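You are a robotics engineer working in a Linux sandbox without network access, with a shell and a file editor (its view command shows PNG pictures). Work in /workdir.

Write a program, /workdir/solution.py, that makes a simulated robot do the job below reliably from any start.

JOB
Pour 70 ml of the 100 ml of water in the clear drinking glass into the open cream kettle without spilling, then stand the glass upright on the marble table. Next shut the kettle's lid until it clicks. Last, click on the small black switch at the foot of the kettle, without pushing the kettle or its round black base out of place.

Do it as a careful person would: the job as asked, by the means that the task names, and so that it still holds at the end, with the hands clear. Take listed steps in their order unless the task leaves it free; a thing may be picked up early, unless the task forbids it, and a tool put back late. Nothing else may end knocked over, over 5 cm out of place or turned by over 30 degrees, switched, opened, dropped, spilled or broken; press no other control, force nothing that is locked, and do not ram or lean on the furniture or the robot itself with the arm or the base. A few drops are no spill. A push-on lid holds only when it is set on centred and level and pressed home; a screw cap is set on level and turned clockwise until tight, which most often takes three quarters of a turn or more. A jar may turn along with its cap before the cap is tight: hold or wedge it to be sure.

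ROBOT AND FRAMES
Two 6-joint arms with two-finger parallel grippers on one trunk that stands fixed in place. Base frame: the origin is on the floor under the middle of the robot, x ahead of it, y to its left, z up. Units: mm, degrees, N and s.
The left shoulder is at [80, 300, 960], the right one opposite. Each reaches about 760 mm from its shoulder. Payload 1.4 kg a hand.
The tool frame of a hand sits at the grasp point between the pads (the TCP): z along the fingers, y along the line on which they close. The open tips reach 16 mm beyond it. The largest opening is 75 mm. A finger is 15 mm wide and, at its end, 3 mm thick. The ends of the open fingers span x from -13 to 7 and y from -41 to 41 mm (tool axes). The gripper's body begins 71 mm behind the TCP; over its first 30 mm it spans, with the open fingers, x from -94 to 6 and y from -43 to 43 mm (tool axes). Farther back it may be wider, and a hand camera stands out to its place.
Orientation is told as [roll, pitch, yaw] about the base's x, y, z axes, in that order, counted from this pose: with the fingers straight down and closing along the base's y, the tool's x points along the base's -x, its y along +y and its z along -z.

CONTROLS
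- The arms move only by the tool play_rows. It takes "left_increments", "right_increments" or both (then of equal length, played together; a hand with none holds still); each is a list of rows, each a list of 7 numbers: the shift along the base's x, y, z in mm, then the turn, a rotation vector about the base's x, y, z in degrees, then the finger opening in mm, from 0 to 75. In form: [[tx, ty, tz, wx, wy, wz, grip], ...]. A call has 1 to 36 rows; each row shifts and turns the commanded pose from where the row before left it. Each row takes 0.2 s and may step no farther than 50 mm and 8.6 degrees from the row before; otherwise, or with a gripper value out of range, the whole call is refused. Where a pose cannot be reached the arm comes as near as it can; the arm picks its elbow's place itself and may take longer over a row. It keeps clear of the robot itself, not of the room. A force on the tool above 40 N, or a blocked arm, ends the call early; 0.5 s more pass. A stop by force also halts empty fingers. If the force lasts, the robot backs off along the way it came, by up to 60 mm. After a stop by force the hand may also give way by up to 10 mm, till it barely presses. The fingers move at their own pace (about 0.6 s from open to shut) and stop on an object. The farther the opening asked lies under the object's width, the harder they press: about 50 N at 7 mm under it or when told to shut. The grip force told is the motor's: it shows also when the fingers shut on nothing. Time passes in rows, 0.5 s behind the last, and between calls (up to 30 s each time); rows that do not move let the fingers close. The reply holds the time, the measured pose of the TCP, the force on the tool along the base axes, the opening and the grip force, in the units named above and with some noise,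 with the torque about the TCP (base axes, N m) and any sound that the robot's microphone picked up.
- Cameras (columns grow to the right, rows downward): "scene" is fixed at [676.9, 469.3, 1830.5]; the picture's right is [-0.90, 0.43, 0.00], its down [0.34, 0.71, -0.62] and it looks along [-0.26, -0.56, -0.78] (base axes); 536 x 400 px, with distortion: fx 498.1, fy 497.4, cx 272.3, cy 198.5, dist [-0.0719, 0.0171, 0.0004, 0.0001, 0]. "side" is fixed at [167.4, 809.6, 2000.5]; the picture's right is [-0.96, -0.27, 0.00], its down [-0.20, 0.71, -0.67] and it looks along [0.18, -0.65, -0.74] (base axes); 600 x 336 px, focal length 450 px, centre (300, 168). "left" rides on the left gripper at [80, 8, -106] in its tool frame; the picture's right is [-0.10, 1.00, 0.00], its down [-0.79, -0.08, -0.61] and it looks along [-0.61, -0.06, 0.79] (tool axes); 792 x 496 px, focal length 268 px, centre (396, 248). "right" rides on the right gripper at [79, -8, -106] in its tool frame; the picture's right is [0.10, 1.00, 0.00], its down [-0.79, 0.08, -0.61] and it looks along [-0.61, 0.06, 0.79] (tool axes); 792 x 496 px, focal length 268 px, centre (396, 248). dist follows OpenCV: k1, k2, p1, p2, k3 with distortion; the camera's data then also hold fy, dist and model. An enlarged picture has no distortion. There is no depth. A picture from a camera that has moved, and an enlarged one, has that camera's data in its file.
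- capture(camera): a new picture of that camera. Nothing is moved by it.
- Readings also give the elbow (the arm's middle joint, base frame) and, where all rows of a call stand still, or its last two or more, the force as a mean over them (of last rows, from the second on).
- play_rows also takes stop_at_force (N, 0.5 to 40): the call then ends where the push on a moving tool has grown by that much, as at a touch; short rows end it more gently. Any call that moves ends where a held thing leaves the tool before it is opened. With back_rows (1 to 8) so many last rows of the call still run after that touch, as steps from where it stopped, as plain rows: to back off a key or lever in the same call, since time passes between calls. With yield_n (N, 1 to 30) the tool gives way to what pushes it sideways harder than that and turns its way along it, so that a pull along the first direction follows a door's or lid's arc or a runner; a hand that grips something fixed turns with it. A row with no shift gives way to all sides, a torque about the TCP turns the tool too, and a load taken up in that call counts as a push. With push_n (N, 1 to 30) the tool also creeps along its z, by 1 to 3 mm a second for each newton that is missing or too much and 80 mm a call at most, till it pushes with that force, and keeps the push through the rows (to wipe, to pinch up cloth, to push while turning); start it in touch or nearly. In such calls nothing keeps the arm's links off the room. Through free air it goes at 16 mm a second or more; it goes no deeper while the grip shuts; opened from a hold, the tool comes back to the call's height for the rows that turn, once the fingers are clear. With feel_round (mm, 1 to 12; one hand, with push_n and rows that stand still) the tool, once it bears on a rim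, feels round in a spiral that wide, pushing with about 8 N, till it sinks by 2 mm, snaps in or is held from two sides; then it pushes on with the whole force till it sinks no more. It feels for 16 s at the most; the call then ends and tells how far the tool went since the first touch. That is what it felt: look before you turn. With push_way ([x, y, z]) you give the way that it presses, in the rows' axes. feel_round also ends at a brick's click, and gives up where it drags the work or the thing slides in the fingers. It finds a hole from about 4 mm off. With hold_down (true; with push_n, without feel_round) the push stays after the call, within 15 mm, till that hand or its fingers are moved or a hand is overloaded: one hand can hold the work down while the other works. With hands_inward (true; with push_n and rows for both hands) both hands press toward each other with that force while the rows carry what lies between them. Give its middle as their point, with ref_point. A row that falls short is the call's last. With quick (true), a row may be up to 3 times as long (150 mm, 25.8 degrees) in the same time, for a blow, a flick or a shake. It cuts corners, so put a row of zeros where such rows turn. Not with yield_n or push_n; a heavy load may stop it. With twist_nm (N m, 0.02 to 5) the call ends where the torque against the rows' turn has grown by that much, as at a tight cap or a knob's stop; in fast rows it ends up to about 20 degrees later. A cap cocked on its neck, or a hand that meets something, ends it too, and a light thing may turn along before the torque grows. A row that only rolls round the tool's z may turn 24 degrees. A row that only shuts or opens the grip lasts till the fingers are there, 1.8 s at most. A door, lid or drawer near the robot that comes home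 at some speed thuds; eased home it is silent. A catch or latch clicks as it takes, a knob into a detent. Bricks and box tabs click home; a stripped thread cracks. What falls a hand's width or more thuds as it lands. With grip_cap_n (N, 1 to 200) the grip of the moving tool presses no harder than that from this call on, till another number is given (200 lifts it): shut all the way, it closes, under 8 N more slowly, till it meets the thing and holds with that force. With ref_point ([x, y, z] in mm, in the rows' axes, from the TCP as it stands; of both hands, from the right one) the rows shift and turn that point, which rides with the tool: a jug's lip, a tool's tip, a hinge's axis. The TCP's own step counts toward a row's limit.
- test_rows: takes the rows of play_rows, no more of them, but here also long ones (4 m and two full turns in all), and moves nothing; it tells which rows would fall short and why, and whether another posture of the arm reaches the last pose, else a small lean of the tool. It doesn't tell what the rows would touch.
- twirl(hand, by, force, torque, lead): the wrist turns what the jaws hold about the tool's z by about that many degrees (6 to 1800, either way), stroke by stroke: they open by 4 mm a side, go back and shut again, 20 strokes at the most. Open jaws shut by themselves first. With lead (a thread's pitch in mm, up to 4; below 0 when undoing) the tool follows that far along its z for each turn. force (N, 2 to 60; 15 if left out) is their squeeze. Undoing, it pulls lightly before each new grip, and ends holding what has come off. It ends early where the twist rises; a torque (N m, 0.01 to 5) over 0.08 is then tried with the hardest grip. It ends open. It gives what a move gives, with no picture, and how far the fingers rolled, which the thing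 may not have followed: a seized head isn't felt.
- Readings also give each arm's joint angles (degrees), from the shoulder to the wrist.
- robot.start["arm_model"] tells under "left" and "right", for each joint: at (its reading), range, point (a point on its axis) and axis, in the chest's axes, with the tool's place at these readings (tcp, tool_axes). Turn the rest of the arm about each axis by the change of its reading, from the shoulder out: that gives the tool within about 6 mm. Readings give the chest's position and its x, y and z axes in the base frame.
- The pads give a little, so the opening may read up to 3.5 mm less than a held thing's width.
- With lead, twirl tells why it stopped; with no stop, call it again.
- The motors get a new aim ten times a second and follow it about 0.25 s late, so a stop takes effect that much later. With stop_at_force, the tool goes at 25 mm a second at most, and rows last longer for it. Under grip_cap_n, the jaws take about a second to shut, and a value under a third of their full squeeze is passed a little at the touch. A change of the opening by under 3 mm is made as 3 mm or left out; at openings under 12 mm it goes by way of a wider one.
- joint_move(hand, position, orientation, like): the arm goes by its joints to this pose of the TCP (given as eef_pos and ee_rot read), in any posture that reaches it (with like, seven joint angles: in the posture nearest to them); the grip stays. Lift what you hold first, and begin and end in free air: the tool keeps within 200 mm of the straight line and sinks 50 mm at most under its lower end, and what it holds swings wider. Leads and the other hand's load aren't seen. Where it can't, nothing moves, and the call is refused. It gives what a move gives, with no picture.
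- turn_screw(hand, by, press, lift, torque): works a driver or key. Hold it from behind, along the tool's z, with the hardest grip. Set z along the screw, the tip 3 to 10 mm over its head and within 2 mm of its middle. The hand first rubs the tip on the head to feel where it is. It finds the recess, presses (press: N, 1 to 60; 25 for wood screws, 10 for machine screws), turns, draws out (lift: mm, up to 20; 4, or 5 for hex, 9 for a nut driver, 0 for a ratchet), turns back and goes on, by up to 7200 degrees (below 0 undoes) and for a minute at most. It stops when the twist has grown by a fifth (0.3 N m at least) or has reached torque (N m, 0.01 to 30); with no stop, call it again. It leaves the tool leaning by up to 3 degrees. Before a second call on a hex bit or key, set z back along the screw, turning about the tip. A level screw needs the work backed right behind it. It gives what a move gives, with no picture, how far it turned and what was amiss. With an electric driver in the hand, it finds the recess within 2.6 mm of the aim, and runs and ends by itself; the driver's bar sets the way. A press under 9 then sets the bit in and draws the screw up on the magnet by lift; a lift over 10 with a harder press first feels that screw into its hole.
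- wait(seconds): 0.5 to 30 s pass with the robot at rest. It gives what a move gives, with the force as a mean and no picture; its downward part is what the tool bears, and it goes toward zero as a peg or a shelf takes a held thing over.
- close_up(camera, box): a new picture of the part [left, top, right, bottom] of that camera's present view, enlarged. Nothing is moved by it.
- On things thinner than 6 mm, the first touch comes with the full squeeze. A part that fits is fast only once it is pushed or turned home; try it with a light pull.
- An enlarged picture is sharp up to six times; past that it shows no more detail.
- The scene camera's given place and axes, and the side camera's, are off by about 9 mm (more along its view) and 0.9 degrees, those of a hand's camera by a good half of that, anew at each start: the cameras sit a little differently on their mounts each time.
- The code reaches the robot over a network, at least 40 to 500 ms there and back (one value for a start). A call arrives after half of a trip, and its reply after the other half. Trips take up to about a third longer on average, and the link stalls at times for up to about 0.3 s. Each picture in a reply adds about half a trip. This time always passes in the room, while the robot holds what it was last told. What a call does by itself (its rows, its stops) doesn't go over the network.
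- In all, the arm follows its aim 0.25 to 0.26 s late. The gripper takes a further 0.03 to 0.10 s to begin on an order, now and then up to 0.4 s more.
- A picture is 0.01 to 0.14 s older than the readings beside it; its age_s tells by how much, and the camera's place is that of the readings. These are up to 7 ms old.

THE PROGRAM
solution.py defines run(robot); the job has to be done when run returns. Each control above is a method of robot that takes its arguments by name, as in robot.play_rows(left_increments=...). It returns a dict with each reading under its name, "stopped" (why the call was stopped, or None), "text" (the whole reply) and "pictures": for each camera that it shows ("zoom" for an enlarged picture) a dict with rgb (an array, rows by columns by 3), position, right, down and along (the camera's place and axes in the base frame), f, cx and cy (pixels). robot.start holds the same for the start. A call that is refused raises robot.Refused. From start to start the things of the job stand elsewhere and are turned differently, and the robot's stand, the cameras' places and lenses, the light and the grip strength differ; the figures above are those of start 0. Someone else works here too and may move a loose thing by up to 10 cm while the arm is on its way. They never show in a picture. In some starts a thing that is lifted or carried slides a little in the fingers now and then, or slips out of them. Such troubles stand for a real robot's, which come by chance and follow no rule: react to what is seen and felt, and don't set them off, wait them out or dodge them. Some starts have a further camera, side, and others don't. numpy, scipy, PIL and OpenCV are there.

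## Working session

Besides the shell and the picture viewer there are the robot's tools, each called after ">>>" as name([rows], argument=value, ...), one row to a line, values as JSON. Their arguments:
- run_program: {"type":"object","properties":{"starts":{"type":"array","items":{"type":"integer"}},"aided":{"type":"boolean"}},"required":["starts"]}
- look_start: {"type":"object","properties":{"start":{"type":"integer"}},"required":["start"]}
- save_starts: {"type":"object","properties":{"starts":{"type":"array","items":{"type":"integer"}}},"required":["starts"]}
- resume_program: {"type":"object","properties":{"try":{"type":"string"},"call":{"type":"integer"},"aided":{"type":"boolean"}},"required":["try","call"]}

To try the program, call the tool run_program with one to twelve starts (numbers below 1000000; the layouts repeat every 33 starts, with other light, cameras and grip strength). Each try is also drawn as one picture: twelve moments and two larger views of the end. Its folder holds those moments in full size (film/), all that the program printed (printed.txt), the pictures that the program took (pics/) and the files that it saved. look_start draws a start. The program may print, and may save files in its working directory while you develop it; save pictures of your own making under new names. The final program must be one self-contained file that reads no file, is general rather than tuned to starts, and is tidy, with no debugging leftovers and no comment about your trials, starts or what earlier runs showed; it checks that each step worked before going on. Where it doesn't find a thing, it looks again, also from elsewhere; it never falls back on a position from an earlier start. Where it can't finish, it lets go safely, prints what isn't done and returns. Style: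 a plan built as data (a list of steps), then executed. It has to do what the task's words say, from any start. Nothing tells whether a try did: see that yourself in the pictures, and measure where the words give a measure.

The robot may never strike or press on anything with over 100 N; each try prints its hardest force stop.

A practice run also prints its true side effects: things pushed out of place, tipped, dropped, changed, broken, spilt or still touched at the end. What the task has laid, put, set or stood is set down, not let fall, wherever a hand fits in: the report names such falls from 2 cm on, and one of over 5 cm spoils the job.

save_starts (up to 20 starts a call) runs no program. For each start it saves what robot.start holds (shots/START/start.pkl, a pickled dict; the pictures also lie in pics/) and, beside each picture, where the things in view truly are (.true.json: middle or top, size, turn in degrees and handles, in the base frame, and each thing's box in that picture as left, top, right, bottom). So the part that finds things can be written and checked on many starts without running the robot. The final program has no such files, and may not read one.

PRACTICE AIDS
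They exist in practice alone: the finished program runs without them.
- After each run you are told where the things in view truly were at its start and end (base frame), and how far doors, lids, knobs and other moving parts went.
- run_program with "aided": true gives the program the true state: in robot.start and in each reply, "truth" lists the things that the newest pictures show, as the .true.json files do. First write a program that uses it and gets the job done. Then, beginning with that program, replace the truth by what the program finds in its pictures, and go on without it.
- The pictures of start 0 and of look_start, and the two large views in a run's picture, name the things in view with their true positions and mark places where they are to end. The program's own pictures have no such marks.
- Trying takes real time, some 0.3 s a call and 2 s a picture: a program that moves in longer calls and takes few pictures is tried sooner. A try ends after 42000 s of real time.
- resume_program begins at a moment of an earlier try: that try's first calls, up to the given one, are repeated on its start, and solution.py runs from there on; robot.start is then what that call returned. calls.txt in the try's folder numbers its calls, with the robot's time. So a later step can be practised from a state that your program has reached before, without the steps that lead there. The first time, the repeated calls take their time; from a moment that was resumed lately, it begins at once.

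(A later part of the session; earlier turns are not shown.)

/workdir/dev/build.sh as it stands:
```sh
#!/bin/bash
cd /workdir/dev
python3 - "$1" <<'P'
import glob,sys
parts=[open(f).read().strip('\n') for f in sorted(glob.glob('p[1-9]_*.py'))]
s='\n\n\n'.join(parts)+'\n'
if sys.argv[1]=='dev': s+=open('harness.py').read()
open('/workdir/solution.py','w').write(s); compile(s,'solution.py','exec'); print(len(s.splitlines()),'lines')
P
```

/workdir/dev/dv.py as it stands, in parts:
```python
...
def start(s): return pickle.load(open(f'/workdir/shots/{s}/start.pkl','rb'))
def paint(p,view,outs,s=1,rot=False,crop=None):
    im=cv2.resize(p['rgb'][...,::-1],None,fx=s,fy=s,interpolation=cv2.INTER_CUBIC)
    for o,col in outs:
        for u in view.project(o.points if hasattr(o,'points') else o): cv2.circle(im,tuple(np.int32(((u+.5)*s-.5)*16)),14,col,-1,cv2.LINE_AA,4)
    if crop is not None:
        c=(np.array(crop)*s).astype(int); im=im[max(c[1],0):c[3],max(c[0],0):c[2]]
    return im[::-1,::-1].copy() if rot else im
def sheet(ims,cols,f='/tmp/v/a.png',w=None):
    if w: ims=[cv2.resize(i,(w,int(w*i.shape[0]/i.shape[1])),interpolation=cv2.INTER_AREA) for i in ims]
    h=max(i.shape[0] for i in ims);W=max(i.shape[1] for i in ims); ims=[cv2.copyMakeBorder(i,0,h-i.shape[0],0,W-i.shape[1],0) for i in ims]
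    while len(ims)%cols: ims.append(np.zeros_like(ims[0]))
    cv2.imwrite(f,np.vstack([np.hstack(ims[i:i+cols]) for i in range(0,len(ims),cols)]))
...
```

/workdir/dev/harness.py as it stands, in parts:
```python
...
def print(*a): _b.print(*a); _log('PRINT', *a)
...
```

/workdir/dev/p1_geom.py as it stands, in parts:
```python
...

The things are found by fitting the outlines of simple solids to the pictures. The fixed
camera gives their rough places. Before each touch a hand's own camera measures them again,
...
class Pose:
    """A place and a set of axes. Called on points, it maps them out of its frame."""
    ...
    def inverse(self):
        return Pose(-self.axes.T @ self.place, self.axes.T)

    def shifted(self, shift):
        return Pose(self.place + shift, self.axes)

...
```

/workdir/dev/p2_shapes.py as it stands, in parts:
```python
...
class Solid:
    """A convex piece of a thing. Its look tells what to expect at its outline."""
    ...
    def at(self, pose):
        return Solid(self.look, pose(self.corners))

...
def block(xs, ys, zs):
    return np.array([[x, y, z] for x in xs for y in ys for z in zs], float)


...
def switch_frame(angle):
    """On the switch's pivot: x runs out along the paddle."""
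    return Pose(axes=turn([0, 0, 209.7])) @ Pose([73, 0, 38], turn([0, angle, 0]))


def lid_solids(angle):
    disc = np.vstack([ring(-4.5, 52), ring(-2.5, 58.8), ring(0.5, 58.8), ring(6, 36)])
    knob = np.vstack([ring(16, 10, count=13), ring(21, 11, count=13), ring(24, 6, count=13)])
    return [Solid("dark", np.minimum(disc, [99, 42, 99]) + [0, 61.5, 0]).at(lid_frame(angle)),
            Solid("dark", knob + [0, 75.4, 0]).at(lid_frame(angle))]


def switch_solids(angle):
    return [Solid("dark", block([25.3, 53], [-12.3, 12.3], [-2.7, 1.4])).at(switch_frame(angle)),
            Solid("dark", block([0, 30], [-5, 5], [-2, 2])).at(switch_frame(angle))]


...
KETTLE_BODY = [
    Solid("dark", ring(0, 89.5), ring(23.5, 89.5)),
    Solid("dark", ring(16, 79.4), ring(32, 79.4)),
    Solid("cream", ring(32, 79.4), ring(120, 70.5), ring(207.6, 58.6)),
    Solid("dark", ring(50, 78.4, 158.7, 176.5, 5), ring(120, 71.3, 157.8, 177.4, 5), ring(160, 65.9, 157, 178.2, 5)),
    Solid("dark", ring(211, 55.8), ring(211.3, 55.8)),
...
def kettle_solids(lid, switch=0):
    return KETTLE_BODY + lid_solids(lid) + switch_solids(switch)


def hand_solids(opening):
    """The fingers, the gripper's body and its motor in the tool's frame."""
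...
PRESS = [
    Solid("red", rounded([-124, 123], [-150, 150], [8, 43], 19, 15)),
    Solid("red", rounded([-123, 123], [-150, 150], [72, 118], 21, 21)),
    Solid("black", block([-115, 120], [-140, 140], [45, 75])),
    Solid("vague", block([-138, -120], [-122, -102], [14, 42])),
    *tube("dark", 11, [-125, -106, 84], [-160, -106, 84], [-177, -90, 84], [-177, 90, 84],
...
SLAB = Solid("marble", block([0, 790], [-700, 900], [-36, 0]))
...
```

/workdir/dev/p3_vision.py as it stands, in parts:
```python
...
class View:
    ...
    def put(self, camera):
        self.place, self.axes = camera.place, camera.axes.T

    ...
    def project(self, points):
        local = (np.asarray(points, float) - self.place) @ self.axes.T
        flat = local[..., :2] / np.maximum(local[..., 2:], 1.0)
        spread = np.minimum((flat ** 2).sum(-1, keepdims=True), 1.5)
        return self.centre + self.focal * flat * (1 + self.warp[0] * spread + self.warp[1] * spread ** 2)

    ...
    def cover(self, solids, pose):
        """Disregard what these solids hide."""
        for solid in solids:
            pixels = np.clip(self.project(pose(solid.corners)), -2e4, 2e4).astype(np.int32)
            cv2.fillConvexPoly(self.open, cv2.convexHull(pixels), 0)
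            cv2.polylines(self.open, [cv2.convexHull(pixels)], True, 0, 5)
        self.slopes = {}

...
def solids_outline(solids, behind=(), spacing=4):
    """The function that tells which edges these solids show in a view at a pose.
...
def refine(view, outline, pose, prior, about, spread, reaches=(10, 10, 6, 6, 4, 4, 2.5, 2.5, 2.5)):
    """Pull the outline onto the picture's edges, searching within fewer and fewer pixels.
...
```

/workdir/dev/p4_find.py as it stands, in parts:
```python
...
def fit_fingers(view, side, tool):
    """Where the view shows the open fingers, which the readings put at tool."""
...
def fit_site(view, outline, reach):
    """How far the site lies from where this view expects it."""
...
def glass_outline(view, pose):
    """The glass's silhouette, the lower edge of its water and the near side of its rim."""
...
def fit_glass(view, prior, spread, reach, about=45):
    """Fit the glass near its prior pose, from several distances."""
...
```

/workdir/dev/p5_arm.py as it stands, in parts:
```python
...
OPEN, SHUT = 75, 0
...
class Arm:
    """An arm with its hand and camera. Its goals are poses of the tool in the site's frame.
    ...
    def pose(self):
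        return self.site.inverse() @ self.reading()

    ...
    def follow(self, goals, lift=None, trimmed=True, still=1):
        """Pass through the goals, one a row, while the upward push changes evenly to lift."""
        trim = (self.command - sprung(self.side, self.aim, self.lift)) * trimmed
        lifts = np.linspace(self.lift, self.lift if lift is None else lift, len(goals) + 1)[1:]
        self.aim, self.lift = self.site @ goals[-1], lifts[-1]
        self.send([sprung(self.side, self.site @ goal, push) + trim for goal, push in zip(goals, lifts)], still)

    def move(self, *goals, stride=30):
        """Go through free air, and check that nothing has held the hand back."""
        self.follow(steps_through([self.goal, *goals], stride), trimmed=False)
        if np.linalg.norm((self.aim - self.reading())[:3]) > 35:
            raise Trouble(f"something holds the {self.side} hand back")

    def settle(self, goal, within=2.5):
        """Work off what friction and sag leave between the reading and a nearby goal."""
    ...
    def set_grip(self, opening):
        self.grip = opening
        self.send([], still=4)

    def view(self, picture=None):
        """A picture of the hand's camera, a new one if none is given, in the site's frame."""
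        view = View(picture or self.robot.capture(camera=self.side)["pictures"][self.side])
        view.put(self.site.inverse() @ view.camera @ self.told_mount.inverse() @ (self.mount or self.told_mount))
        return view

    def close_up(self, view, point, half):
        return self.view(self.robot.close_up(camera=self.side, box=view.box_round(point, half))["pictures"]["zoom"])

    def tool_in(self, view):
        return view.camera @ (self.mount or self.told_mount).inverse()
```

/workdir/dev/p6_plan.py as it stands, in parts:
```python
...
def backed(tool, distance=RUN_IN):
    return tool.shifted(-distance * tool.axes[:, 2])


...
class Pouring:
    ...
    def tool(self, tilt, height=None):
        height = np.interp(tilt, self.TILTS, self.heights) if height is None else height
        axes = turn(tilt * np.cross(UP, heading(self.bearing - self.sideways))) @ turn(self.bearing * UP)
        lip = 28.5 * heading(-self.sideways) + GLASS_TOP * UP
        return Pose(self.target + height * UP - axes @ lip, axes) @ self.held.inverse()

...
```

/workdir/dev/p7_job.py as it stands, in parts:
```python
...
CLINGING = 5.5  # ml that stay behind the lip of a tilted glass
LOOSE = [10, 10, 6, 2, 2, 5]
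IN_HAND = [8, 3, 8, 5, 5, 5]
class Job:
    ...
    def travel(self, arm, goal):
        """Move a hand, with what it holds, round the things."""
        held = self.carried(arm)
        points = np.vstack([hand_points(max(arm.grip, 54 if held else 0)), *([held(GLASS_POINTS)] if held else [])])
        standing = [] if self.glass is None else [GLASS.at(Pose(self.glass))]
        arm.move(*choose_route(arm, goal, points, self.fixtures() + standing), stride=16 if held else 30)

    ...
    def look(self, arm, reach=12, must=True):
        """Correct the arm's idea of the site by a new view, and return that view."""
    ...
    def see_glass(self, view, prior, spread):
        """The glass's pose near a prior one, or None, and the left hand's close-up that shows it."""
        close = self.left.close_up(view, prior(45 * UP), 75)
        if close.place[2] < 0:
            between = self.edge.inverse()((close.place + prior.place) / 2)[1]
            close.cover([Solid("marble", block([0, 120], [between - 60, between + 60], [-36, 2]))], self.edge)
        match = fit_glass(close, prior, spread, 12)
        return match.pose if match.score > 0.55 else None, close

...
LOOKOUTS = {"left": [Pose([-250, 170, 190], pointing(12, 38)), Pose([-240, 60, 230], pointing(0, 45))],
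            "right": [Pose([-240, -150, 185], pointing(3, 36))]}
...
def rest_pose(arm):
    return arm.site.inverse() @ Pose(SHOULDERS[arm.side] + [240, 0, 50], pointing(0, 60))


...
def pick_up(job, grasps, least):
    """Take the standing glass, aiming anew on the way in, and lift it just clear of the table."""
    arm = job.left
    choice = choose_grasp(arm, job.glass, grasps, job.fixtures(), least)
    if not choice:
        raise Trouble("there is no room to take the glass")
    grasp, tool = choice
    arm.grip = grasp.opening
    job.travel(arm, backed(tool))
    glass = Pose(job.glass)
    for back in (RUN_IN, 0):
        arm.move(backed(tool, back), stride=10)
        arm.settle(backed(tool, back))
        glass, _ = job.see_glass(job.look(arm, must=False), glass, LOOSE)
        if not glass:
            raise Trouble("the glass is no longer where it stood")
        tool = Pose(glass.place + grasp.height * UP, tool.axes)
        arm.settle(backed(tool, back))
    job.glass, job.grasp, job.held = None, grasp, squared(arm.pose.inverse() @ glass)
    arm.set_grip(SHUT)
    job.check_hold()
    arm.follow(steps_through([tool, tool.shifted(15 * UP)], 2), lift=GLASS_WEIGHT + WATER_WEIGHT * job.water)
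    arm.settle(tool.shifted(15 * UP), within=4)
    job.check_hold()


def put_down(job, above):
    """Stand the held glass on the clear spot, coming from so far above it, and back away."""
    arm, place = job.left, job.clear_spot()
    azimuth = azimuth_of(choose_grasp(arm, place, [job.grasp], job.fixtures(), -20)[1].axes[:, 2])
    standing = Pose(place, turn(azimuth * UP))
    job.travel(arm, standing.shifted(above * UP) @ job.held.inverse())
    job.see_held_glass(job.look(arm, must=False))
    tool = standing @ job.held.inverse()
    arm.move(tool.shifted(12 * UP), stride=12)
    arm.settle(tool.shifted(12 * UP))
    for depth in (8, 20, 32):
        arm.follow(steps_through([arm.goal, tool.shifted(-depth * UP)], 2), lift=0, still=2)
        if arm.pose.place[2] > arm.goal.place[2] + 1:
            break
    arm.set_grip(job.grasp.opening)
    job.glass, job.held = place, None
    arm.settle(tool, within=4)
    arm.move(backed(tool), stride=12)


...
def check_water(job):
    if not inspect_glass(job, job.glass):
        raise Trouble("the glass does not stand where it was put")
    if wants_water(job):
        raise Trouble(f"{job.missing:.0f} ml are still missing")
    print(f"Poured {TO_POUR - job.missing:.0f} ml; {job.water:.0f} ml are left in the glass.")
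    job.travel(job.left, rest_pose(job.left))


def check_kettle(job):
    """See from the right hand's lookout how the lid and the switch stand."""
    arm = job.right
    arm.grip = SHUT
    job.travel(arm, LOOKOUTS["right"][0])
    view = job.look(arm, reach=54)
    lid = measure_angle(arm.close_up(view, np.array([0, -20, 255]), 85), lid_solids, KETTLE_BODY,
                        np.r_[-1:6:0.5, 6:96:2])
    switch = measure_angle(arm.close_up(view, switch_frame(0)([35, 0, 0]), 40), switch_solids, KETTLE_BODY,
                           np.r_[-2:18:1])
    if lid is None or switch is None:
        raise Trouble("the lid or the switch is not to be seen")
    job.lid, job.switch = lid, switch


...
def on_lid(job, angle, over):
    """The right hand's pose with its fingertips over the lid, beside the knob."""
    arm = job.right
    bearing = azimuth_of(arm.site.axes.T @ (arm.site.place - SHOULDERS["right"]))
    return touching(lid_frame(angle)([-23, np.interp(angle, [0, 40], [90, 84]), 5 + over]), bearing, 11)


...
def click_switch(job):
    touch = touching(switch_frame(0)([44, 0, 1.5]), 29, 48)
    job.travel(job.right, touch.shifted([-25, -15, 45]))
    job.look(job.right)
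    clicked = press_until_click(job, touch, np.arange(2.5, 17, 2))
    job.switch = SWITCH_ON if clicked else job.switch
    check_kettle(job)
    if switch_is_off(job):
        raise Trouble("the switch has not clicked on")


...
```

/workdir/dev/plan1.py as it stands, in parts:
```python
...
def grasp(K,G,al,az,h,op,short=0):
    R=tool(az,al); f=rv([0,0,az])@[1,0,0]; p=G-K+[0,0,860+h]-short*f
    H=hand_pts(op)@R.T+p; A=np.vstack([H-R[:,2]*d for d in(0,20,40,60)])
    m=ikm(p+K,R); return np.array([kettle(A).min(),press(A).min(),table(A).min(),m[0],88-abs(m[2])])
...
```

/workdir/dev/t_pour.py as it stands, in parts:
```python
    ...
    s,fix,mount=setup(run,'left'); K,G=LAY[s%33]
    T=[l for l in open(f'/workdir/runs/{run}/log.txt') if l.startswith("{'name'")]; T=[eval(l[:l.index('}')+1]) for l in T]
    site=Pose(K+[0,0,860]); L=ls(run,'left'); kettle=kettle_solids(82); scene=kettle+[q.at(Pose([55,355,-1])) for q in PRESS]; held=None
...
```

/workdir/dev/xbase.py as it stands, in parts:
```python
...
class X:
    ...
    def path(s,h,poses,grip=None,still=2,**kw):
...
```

```bash
cd /workdir/runs/011_start14; awk '/look at the lid/{c++} c<2' log.txt | cut -c1-200 | grep -v square_to; ls pics | grep png | tr '\n' ' '
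```

```text
== ready the hands
  #1 t2.8 l n9 at [ 299.   300.6 1009.1] miss [-1.   0.6 -0.9  0.2  0.3 -0. ] lift 0.0 open 75.0 F [1.7 1.6 1.2]  
      fit_fingers 0.74 n223 [303.2 303.2 890.6] [  -0.1 -179.3   -0.3] (0.4s)
  #2 t6.1 r n9 at [ 299.6 -299.3 1010.8] miss [-0.4  0.7  0.8  0.2  0.1 -0. ] lift 0.0 open 75.0 F [ 1.4 -1.2  1.8]  
      fit_fingers 0.86 n269 [ 385.1 -300.8  899.5] [   0.4 -179.5   -0.1] (0.3s)
== find the kettle
  #3 capture scene TRUE glass [-111.  147.   45.] tilt 0
      search_kettle 0.98 n153 [623.9 -18.8 847. ] [0.2 0.1 0.5] (0.9s)
      find_table_edge 0.84 n76 [-155.   -0.    0.] [-0.  0. -0.] (0.0s)
== find the glass
      choose_route leave [0. 0. 0.] arrive [0. 0. 0.] to [-250.  170.  190.] room 150 (0.6s)
  #4 t11.0 l n6 at [-253.1  170.   188.1] miss [-3.1 -0.  -1.9  0.   0.6 -0. ] lift 0.0 open 0.0 F [-0.7  2.4 -1.4]  
  #5 capture left TRUE glass [-111.  147.   45.] tilt 0
      fit_site 0.89 n443 cam moves [-14.2   5.5  -9.7] turn [ 0.1  2.2 -0.4] (1.2s)
      find_table_edge 0.74 n37 [-158.2    0.    -0. ] [ 0.   0.  -0.3] (0.0s)
      find_press 0.76 n257 [ 53.6 358.8   2.2] [0.5 0.2 0.7] (0.4s)
      guess_glass [([-112.0, 148.0, 1.0], 0.78), ([-92.0, 146.0, -4.0], 0.71), ([-78.0, 150.0, 5.0], 0.54)] (0.5s)
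      choose_route leave [0. 0. 0.] arrive [0. 0. 0.] to [-212.3  148.3  155. ] room 59 (0.8s)
  #6 t16.2 l n3 at [-217.1  146.8  152.1] miss [-4.9 -1.5 -2.7  0.5  0.1  0.2] lift 0.0 open 75.0 F [-3.7  1.4 -1.1]  
  #7 capture left TRUE glass [-111.  147.   45.] tilt 0
      fit_site 0.85 n635 cam moves [-0.7  1.3 -2.4] turn [-0.   0.1  0.4] (1.0s)
  #8 close_up left TRUE glass [-111.  147.   45.] tilt 0
      fit_glass 0.74 n270 centre [-112.6  148.5   46.5] lean 0.3 moved [-0.3  0.6  1.5  0.3 -0.  -0.5] (0.7s)
      measure_water 100.61582617069607 (0.2s)
== take the glass
      choose_route leave [0. 0. 0.] arrive [0. 0. 0.] to [-172.2  143.6   33. ] room 25 (1.0s)
  #9 t23.2 l n7 at [-171.5  141.7   36.1] miss [ 0.8 -1.9  3.1 -0.7 -0.4  0. ] lift 0.0 open 75.0 F [0.  0.9 1.8]  
  #10 t24.5 l n1 at [-171.5  141.7   36.1] miss [ 0.8 -1.9  3.1 -0.7 -0.4  0. ] lift 0.0 open 75.0 F [0.1 0.5 2.6]  
  #11 t25.9 l n1 at [-172.9  143.3   33.2] miss [-0.7 -0.3  0.3  0.  -0.  -0. ] lift 0.0 open 75.0 F [0.  0.5 4.2]  
  #12 capture left TRUE glass [-111.  147.   45.] tilt 0
      fit_site 0.94 n523 cam moves [-7.1  5.9 -3.1] turn [ 0.4  0.4 -0.4] (1.1s)
  #13 close_up left TRUE glass [-111.  147.   45.] tilt 0
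      fit_glass 0.83 n129 centre [-113.4  149.1   41.9] lean 2.0 moved [ 0.8  0.4 -3.1  0.2 -2.   0.2] (0.4s)
  #14 t30.2 l n2 at [-173.8  146.1   26. ] miss [-2.6  2.1 -3.8  0.4  0.2  0.2] lift 0.0 open 75.0 F [-1.6  1.1  0.1]  
  #15 t31.5 l n1 at [-171.4  145.3   26.6] miss [-0.2  1.3 -3.3  0.4  0.3  0.2] lift 0.0 open 75.0 F [-1.9  0.1 -1.4]  
  #16 t32.8 l n1 at [-171.6  144.5   26.4] miss [-0.4  0.5 -3.5  0.6  0.5 -0.1] lift 0.0 open 75.0 F [-1.8 -0.1 -4. ]  
  #17 t34.1 l n1 at [-170.5  143.6   29.4] miss [ 0.8 -0.4 -0.6  0.1  0.  -0.2] lift 0.0 open 75.0 F [-0.1  0.5 -2.8]  
  #18 t36.5 l n6 at [-114.1  147.8   28.3] miss [-2.2 -1.5  3.4 -0.5 -0.6 -0.2] lift 0.0 open 75.0 F [-4.1  0.8  1.6]  
  #19 t37.8 l n1 at [-111.1  149.    25.1] miss [ 0.7 -0.3  0.1  0.   0.1  0.2] lift 0.0 open 75.0 F [-2.6  1.6  2. ]  
  #20 capture left TRUE glass [-111.  147.   45.] tilt 0
      fit_site 0.92 n260 cam moves [-5.9  2.5  3.2] turn [-0.4 -2.7  1.1] (1.0s)
  #21 close_up left TRUE glass [-111.  147.   45.] tilt 0
      fit_glass 0.68 n102 centre [-106.3  151.3   50.9] lean 2.8 moved [5.5 4.2 9.  2.6 2.1 1.2] (0.3s)
  #22 t41.9 l n2 at [-106.2  153.3   30.1] miss [ 0.1 -0.2 -3.8  0.6  0.8 -0.3] lift 0.0 open 75.0 F [-2.   0.1  3.2]  
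  #23 t43.1 l n1 at [-105.2  153.1   33.3] miss [ 1.1 -0.4 -0.6  0.1 -0.  -0.2] lift 0.0 open 75.0 F [-1.2  0.3  1.3]  
      squared held [27.4  0.5  1.2] [-57.   -2.8  -4.9] (0.0s)
  #24 t45.1 l n0 at [-105.   152.3   34.4] miss [ 1.3 -1.2  0.5 -0.1 -0.3 -0.3] lift 0.0 open 54.3 F [-1.2  0.2  0.6]  
  #25 t47.8 l n8 at [-105.3  153.3   42.3] miss [ 1.  -0.1 -6.6  0.2  0.4 -0.1] lift 2.2 open 54.3 F [ 1.6 -1.5 -4.9]  
  #26 t49.3 l n1 at [-105.   154.9   50.1] miss [ 1.3  1.4  1.2  0.  -0.3  0.3] lift 2.2 open 54.3 F [ 4.4 -4.  -7.7]  
== pour the water
      choose_route leave [0. 0. 0.] arrive [0. 0. 0.] to [-49.3 106.1 254.4] room 24 (1.4s)
  #27 t54.8 l n14 at [-50.5 106.  250.9] miss [-1.2 -0.1 -3.5  0.1  0.2  0.3] lift 2.2 open 54.3 F [-2.8  0.3 -4. ]  
  #28 capture left TRUE glass [-54. 104. 259.] tilt 2
      fit_site 0.85 n207 cam moves [ 4.2 -8.5 -6.7] turn [ 0.5  2.5 -1.3] (0.7s)
  #29 close_up left TRUE glass [-54. 104. 259.] tilt 2
      fit_glass 0.79 n237 centre [-53.7 103.7 258.1] lean 2.6 moved [-5.9  1.7 -8.  -2.2  2.7  0.4] (0.6s)
      squared held [35.7 -0.7 -4.3] [-57.2   0.5  -3.7] (0.0s)
      aim_glass sideways 70 heights [105, 102, 93, 78, 66, 54, 36] spare [52, 38, 26, 17, 14, 11, 9] (1.5s)
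  #30 t62.4 l n19 at [  6.9  48.6 271.5] miss [-1.4  3.1  1.1 -0.4  0.  -0.1] lift 2.2 open 54.3 F [-11.4   5.9  -7.8]  
  #31 t63.7 l n1 at [  7.9  44.8 271.4] miss [-0.4 -0.7  0.9  0.1 -0.3  0.3] lift 2.2 open 54.3 F [-4.8  3.3 -5. ]  
  #32 capture left TRUE glass [  4.  44. 278.] tilt 30
      fit_site 0.82 n217 cam moves [-2.5 -1.8 -2. ] turn [-0.6  0.1 -1.9] (0.7s)
  #33 close_up left TRUE glass [  4.  44. 278.] tilt 30
      fit_glass 0.81 n221 centre [  2.1  42.8 278. ] lean 28.5 moved [ 0.9 -0.7 -0.2 -0.5 -1.   0.7] (0.6s)
      squared held [35.5 -0.9 -3.2] [-57.2   0.6  -4.4] (0.0s)
      aim_glass sideways 70 heights [105, 102, 93, 78, 66, 54, 33] spare [51, 36, 24, 16, 12, 10, 9] (1.6s)
  #34 t67.8 l n1 at [  7.   45.2 267. ] miss [ 0.3 -1.2 -3.5  0.4 -0.  -0.1] lift 2.2 open 54.3 F [-10.8   6.7  -8.6]  
  #35 t69.1 l n1 at [  6.2  46.7 271.7] miss [-0.2  0.3  1.2 -0.   0.2  0.1] lift 2.2 open 54.3 F [-11.7   7.5  -9.7]  
  #36 t73.0 l n13 at [  8.5  59.2 275.3] miss [ 1.   1.8  9.8 -0.9 -0.4  0.1] lift 2.2 open 54.3 F [-4.2  3.6 -3.8]  
  #37 capture left TRUE glass [  3.  51. 281.] tilt 70
      fit_site 0.71 n308 cam moves [3.  5.  0.8] turn [0.5 1.9 4. ] (0.4s)
  #38 close_up left TRUE glass [  3.  51. 281.] tilt 70
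      fit_glass 0.69 n224 centre [  0.7  51.9 281.2] lean 70.5 moved [-1.8  0.9  1.4  1.2  0.8  0.9] (0.6s)
      squared held [35.8 -0.1 -5.5] [-57.3  -0.   -2.9] (0.0s)
      true_tilt 70.34283344631976 (1.1s)
  #39 t76.6 l n1 at [  9.5  58.4 275.8] miss [ 2.1  1.3 11.1 -0.9 -0.5  0.3] lift 2.2 open 54.3 F [-6.6  5.2 -5. ]  
  #40 capture left TRUE glass [  4.  50. 281.] tilt 73
      fit_site 0.74 n311 cam moves [2.6 6.3 1.1] turn [0.6 1.8 4. ] (0.5s)
  #41 close_up left TRUE glass [  4.  50. 281.] tilt 73
      fit_glass 0.70 n222 centre [  1.7  50.4 280.8] lean 73.1 moved [ 0.1 -0.1 -0.1  0.2  2.  -0.7] (0.6s)
      squared held [35.7 -0.2 -5.4] [-57.3  -0.   -3. ] (0.0s)
      true_tilt 72.68532341756128 (1.2s)
  #43 t84.8 l n9 at [  8.8  42.1 259.3] miss [  1.7  -4.3 -11.3   0.8   1.3  -0.1] lift 1.5 open 54.3 F [ 7.2 -4.6  0.8]  
  #44 t87.5 l n8 at [  7.   20.5 250.8] miss [  3.   -3.5 -11.6   1.2   1.8  -0.2] lift 1.5 open 54.3 F [ 6.6 -4.7 -0.3]  
== stand the glass on the table
      choose_route leave [-70.   0.  70.] arrive [  0.   0. 150.] to [-98.2 134.9 105.4] room 21 (1.5s)
  #45 t95.5 l n26 at [-98.3 133.4 109.3] miss [ 0.1 -1.5  3.8  0.2  0.1 -0.4] lift 1.5 open 54.3 F [ 1.  -0.2  0.1]  
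  #46 capture left TRUE glass [-109.  139.  126.] tilt 1
      fit_site 0.75 n651 cam moves [-2.5  6.9  3.1] turn [0.3 1.1 1.7] (1.2s)
  #47 close_up left TRUE glass [-109.  139.  126.] tilt 1
      fit_glass 0.81 n222 centre [-109.7  137.9  124.2] lean 0.6 moved [-0.1 -0.  -0.1  0.1  0.3 -1.4] (0.6s)
      squared held [35.8 -0.3 -5.4] [-57.3  -0.1  -2.7] (0.0s)
  #48 t101.0 l n6 at [-98.4 137.   49.3] miss [0.  2.  1.7 0.3 0.4 0.1] lift 1.5 open 54.3 F [-3.3  2.4  2. ]  
  #49 t102.4 l n1 at [-98.3 134.8  48. ] miss [ 0.  -0.2  0.4  0.  -0.1 -0. ] lift 1.5 open 54.3 F [0.  1.7 0.5]  
  #50 t105.7 l n10 at [-97.2 133.1  32.7] miss [ 1.4 -2.   5.  -0.5 -1.2 -0.1] lift 0.0 open 54.3 F [-1.3  1.   1.5]  
  #51 t107.7 l n0 at [-97.2 133.1  32.7] miss [ 1.4 -2.   5.  -0.5 -1.2 -0.1] lift 0.0 open 75.0 F [0.  0.6 1.4]  
  #52 t109.0 l n1 at [-99.  134.9  24.1] miss [ -1.4  -0.  -11.4   0.6   0.8  -0. ] lift 0.0 open 75.0 F [ 2.5 -0.4 -3. ]  
  #53 t110.5 l n2 at [-99.1 135.2  34.7] miss [-0.8  0.2 -0.8  0.2  0.5  0.1] lift 0.0 open 75.0 F [ 1.6 -0.7 -1.9]  
  #54 t113.0 l n6 at [-156.6  136.    32.6] miss [ 1.3  1.  -5.8  0.9  0.8 -0.2] lift 0.0 open 75.0 F [ 3.1 -1.3 -1.7]  
== check the water
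      choose_route leave [0. 0. 0.] arrive [0. 0. 0.] to [-205.4  134.7  155. ] room 26 (1.1s)
  #55 t116.7 l n7 at [-207.1  133.6  155.5] miss [-1.7 -1.1  0.6  0.1 -0.4 -0.2] lift 0.0 open 75.0 F [-2.6  2.3 -2.2]  
  #56 capture left TRUE glass [-108.  136.   45.] tilt 0
      fit_site 0.85 n702 cam moves [ 7.7 -0.6 10.6] turn [-0.4 -1.4  0.8] (1.1s)
  #57 close_up left TRUE glass [-108.  136.   45.] tilt 0
      fit_glass 0.67 n280 centre [-109.3  137.6   46.4] lean 0.4 moved [-4.   3.2  1.4  0.4  0.1 -1.3] (0.7s)
      measure_water 31.255488568507964 (0.2s)
PRINT Poured 69 ml; 31 ml are left in the glass.
      choose_route leave [0. 0. 0.] arrive [0. 0. 0.] to [-335.1  328.3  150.5] room 59 (1.0s)
  #58 t123.7 l n8 at [-331.2  326.6  152.4] miss [ 4.  -1.7  1.7  0.2 -0.6  0.1] lift 0.0 open 75.0 F [ 2.5 -2.8  3.4]  
== look at the lid and the switch
      choose_route leave [0. 0. 0.] arrive [0. 0. 0.] to [-240. -150.  185.] room 129 (1.0s)
  #59 t127.2 r n6 at [-240.6 -150.6  185.9] miss [-0.6 -0.6  0.9  0.1  0.4  0.1] lift 0.0 open 0.0 F [-1.3 -1.7  0. ]  
  #60 capture right TRUE glass [-108.  136.   45.] tilt 0 lid 81.9 sw 0.0
      fit_site 0.88 n525 cam moves [-14.4  20.1 -11.7] turn [-1.1  3.5  0.9] (1.4s)
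  #61 close_up right TRUE glass [-108.  136.   45.] tilt 0 lid 81.9 sw 0.0
      measure_angle None (0.5s)
  #62 close_up right TRUE glass [-108.  136.   45.] tilt 0 lid 81.9 sw 0.0
      measure_angle 17.0 (0.1s)
000_left.png 000_right.png 000_scene.png 000_side.png 004_scene.png 006_left.png 009_left.png 010_zoom.png 015_left.png 016_zoom.png 025_left.png 026_zoom.png 036_left.png 037_zoom.png 041_left.png 042_zoom.png 048_left.png 049_zoom.png 051_left.png 052_zoom.png 060_left.png 061_zoom.png 073_left.png 074_zoom.png 078_right.png 079_zoom.png 080_zoom.png 084_scene.png 086_left.png 089_left.png 090_zoom.png 092_left.png 093_zoom.png 097_right.png 098_zoom.png 099_zoom.png 103_scene.png 105_left.png 107_left.png 109_zoom.png 111_left.png 112_zoom.png 116_right.png 117_zoom.png 118_zoom.png 122_scene.png 124_left.png 126_left.png 127_zoom.png 130_left.png 131_zoom.png 135_right.png 136_zoom.png 137_zoom.png 
```

```bash
cd /workdir/dev; export OPENBLAS_NUM_THREADS=1; cat > rp.py <<'E'
"""offline replay: python3 rp.py RUN [stop_call]; import and use replay(run, hooks)"""
from dv import *
import sys
class Diverged(Exception): pass
class Fake:
    class Refused(Exception): pass
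    def __init__(s,run):
        s.dir=f'/workdir/runs/{run}'; s.calls=pickle.load(open(s.dir+'/calls.pkl','rb')); s.i=0
        s.files=sorted(glob.glob(s.dir+'/pics/*.png')); s.files=[f for f in s.files if not os.path.basename(f).startswith('000')]
        s.index={}; k=0
        for i,(n,kw,r) in enumerate(s.calls):
            if n in('capture','close_up'): s.index[i]=s.files[k] if k<len(s.files) else None; k+=1
        s.start=s.calls[0][2]
        for c,p in s.start['pictures'].items(): p['rgb']=cv2.imread(f'{s.dir}/pics/000_{c}.png')[...,::-1].copy()
    def picture(s,i):
        p=dict(list(s.calls[i][2]['pictures'].values())[0]); p['rgb']=cv2.imread(s.index[i])[...,::-1].copy(); return p
    def truth(s,i):
        T={}
        for c in s.calls[:i+1]:
            for t in c[2].get('truth',[]) or []: T[t['name']]=t
        return T
def arm_of(F,side):
    arm=Arm(F,side); v=arm.view(F.start['pictures'][side]); m=fit_fingers(v,side,arm.tool_in(v)); arm.mount=m.pose.inverse()@v.camera
    s=int(F.dir.split('start')[1]); from lay import LAY; arm.site=Pose(LAY[s%33][0]+[0,0,860]); return arm
def sited(F,arm,i,lid=82,sw=0,op=0,reach=36):
    "view of call i (a capture) with the site fitted"
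    v=arm.view(F.picture(i)); v.cover(hand_solids(op),arm.tool_in(v))
    m=fit_site(v,solids_outline(kettle_solids(lid,sw)+[q.at(Pose([55,356,0])) for q in PRESS],[SLAB.at(Pose([-157,0,0]))]),reach)
    arm.site=arm.site@m.pose; v.put(m.pose.inverse()@v.camera); return v
E
cat > t1.py <<'E'
from rp import *
F=Fake('011_start14'); R=arm_of(F,'right'); sited(F,R,60); ims=[]
for i,part in((61,lid_solids(82)),(62,switch_solids(0))):
    v=R.view(F.picture(i)); ims.append(paint(F.picture(i),v,[(solids_outline(KETTLE_BODY,part)(v,Pose()),(0,255,0)),(solids_outline(part,KETTLE_BODY)(v,Pose()),(0,0,255))],rot=True)); print(v.focal,v.size)
L=arm_of(F,'left')
for i in(12,20):
    sited(F,L,i,op=75); v=L.view(F.picture(i+1)); ims.append(paint(F.picture(i+1),v,[(glass_outline(v,Pose([-112,148,0])),(0,0,255))],rot=True))
sheet(ims,2,w=780)
E
python3 t1.py
```

```text
[1123.6 1123.6] [792 496]
[1683.4 1683.4] [792 496]
```

View /tmp/v/a.png

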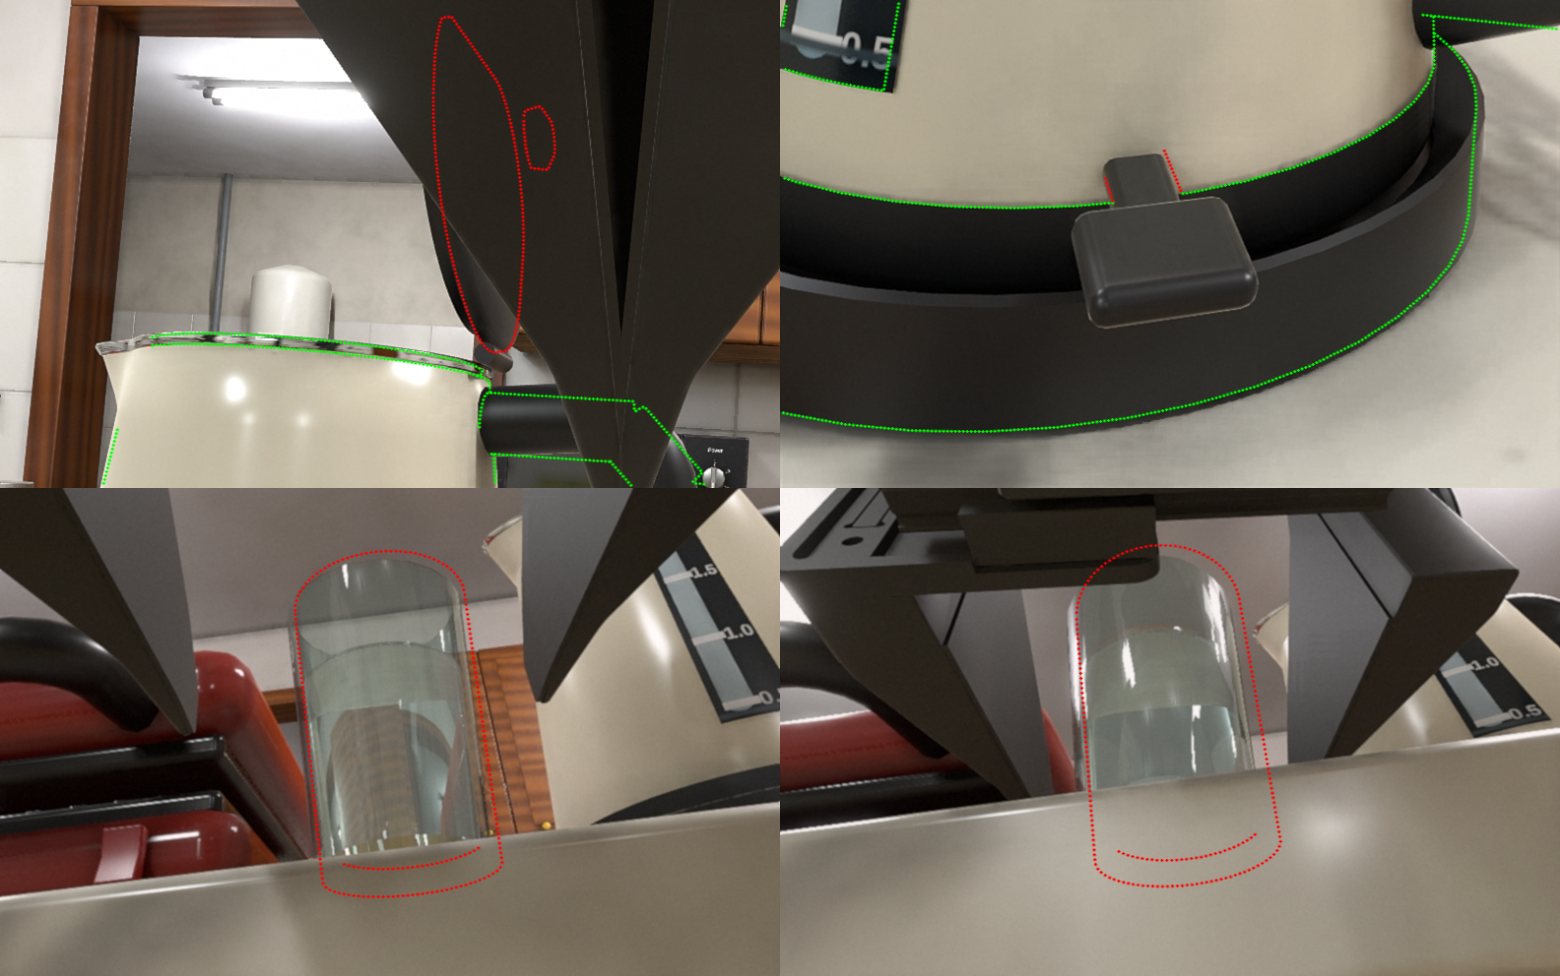

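```bash
cd /workdir/dev; export OPENBLAS_NUM_THREADS=1; cat > ed.py <<'E'
def sub(f,*pairs):
    s=open('/workdir/dev/'+f).read()
    for a,b in zip(pairs[::2],pairs[1::2]):
        assert s.count(a)==1,(s.count(a),a[:80]); s=s.replace(a,b)
    open('/workdir/dev/'+f,'w').write(s)
def fn(f,name,new):
    "replace a top-level def or a method"
    import re
    s=open('/workdir/dev/'+f).read(); m=re.search(r'^( *)def '+name+r'\(',s,re.M); ind=m.group(1)
    e=re.search(r'\n\n+(?='+(r' {0,%d}'%len(ind))+r'\S)',s[m.start():]); end=m.start()+e.start() if e else len(s.rstrip('\n'))
    s=s[:m.start()]+new.strip('\n')+s[end:] if new else s[:m.start()]+s[end:].lstrip('\n')
    open('/workdir/dev/'+f,'w').write(s)
E
python3 - <<'E'
from ed import *
fn('p4_find.py','measure_angle','''
def measure_angle(view, part_at, angles):
    """The angle at which a hinged part of the kettle fits a close-up best; None if it fits at none."""
    body = solids_outline(KETTLE_BODY, part_at(angles[0]))
    kettle = refine(view, body, Pose(), Pose(), view.place, [2, 2, 2, 0.05, 0.05, 0.05], (8, 6, 4, 3)).pose
    scores = []
    for angle in angles:
        edges = solids_outline(part_at(angle), KETTLE_BODY)(view, kettle)
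        response = edges.response(view, view.project(edges.points)[None], 2.5) if len(edges) > 20 else np.zeros(1)
        scores.append(np.tanh(response).mean())
    return float(angles[np.argmax(scores)]) if max(scores) > 0.25 else None
''')
fn('p7_job.py','check_kettle','''
def check_kettle(job):
    """Draw the right hand back, and see from the left hand's lookout how the lid and the switch stand."""
    for arm in (job.left, job.right):
        arm.grip = SHUT
        job.travel(arm, LOOKOUTS[arm.side][0])
    arm = job.left
    view = job.look(arm, reach=24)
    lid = measure_angle(arm.close_up(view, np.array([0, -15, 250]), 90), lid_solids, np.r_[-1:6:0.5, 6:96:2])
    switch = measure_angle(arm.close_up(view, switch_frame(0)([25, 0, 0]), 55), switch_solids, np.r_[-3:19:1])
    job.lid = job.lid if lid is None else lid
    job.switch = job.switch if switch is None else switch
''')
sub('p7_job.py','''    arm = job.right
    job.travel(arm, on_lid(job, job.lid, 45))''','''    arm = job.right
    job.look(arm, reach=54)
    job.travel(arm, on_lid(job, job.lid, 45))''',
'''    job.travel(job.right, touch.shifted([-25, -15, 45]))''','''    job.look(job.right, reach=54)
    job.travel(job.right, touch.shifted([-25, -15, 45]))''',
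'''
    job.travel(job.left, rest_pose(job.left))
''','\n',
'''        if close.place[2] < 0:''','''        close.cover(hand_solids(OPEN)[2:], self.left.tool_in(close))
        if close.place[2] < 0:''',
'LOOSE = [10, 10, 6, 2, 2, 5]','NEAR_BY = [6, 6, 0.8, 0.3, 0.3, 5]','glass, LOOSE)','glass, NEAR_BY)',
'''    arm.set_grip(job.grasp.opening)
    job.glass, job.held = place, None
    arm.settle(tool, within=4)
    arm.move(backed(tool), stride=12)''','''    tool = Pose([*tool.place[:2], arm.pose.place[2]], tool.axes)
    arm.follow([tool])
    arm.set_grip(OPEN)
    job.glass, job.held = place, None
    arm.move(backed(tool), stride=12)''')
E
./build.sh dev; cat > t1.py <<'E'
from rp import *
F=Fake('011_start14'); L=arm_of(F,'left')
for i in(12,20):
    sited(F,L,i,op=75); v=L.view(F.picture(i+1)); v.cover(hand_solids(75)[2:],L.tool_in(v)); v.cover([Solid("marble", block([0, 120], [80,200], [-36, 2]))], Pose([-158,0,0]))
    m=fit_glass(v,Pose([-112.6,148.5,0]),NEAR_BY,12); print(m.score,m.count,m.pose.place)
E
python3 t1.py
```

```text
1366 lines
0.7983223653872562 124 [-108.7  149.8   -0.1]
0.6262638353653245 63 [-100.4  151.4    0.4]
```

>>> run_program(starts=[28], aided=true)

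```text
start 28: the program ran to its end; ended at 251 s after 142 calls; force stops 0; side effects: none; picture: runs/012_start28/film.png
truly, at the start (base frame, mm): table glass middle [596.0, 125.0, 905.0], turned -87.0 degrees; kettle middle [630.0, -63.0, 974.0], turned -90.0 degrees; marble table top [900.0, 200.0, 860.0], turned 90.0 degrees; kettle lid middle [631.0, -85.0, 1132.0], turned to 82.0 degrees (shut 0.0, open 82.0); kettle switch middle [533.0, -87.0, 898.0], turned to 0.0 degrees (shut 0.0, open 14.0); kettle base middle [630.0, -32.0, 871.0], turned -90.0 degrees; toaster browning dial middle [512.0, -430.0, 898.0], turned to 100.0 degrees (shut 0.0, open 250.0); sandwich press switch middle [549.0, 210.0, 888.0], turned to -7.0 degrees (shut -7.0, open 7.0); toaster lever middle [621.0, -400.0, 986.0], slid to -0.0 (shut 0.0, open 76.0); toaster middle [652.0, -400.0, 955.0], turned -90.0 degrees; sandwich press plate middle [663.0, 320.0, 953.0], turned to -0.0 degrees (shut 0.0, open 100.0); sandwich press middle [686.0, 320.0, 894.0], turned -90.0 degrees
truly, at the end (base frame, mm): table glass middle [522.0, 102.0, 905.0], turned -106.0 degrees; kettle middle [630.0, -63.0, 974.0], turned -90.0 degrees; marble table top [900.0, 200.0, 860.0], turned 90.0 degrees; kettle lid middle [631.0, -35.0, 1075.0], turned to -0.0 degrees (shut 0.0, open 82.0); kettle switch middle [535.0, -87.0, 889.0], turned to 14.0 degrees (shut 0.0, open 14.0); kettle base middle [630.0, -32.0, 871.0], turned -90.0 degrees; toaster cancel button middle [515.0, -370.0, 898.0], slid to -0.0 (shut 0.0, open 2.0); toaster browning dial middle [512.0, -430.0, 898.0], turned to 100.0 degrees (shut 0.0, open 250.0); sandwich press switch middle [549.0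, 210.0, 888.0], turned to -7.0 degrees (shut -7.0, open 7.0); toaster lever middle [621.0, -400.0, 986.0], slid to -0.0 (shut 0.0, open 76.0); sandwich press plate middle [663.0, 320.0, 953.0], turned to -0.0 degrees (shut 0.0, open 100.0); toaster middle [652.0, -400.0, 955.0], turned -90.0 degrees; sandwich press middle [686.0, 320.0, 894.0], turned -90.0 degrees
truly, parts that move: kettle lid turns from 0 (shut) to 82 (open) degrees: 82 at the start, -0 to 82 on the way, -0 at the end; kettle switch turns from 0 (shut) to 14 (open) degrees: 0 at the start, 0 to 14 on the way, 14 at the end; toaster browning dial turns from 0 (shut) to 250 (open) degrees: 100 at the start, 100 to 100 on the way, 100 at the end; sandwich press switch turns from -7 (shut) to 7 (open) degrees: -7 at the start, -7 to -7 on the way, -7 at the end; toaster lever slides from 0 (shut) to 76 (open) mm: -0 at the start, -0 to -0 on the way, -0 at the end; sandwich press plate turns from 0 (shut) to 100 (open) degrees: -0 at the start, -0 to -0 on the way, -0 at the end; toaster cancel button slides from 0 (shut) to 2 (open) mm: -0 at the start, -0 to -0 on the way, -0 at the end
Poured 70 ml; 30 ml are left in the glass.
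Done: the water is in the kettle, the lid is latched and the switch is on.
```

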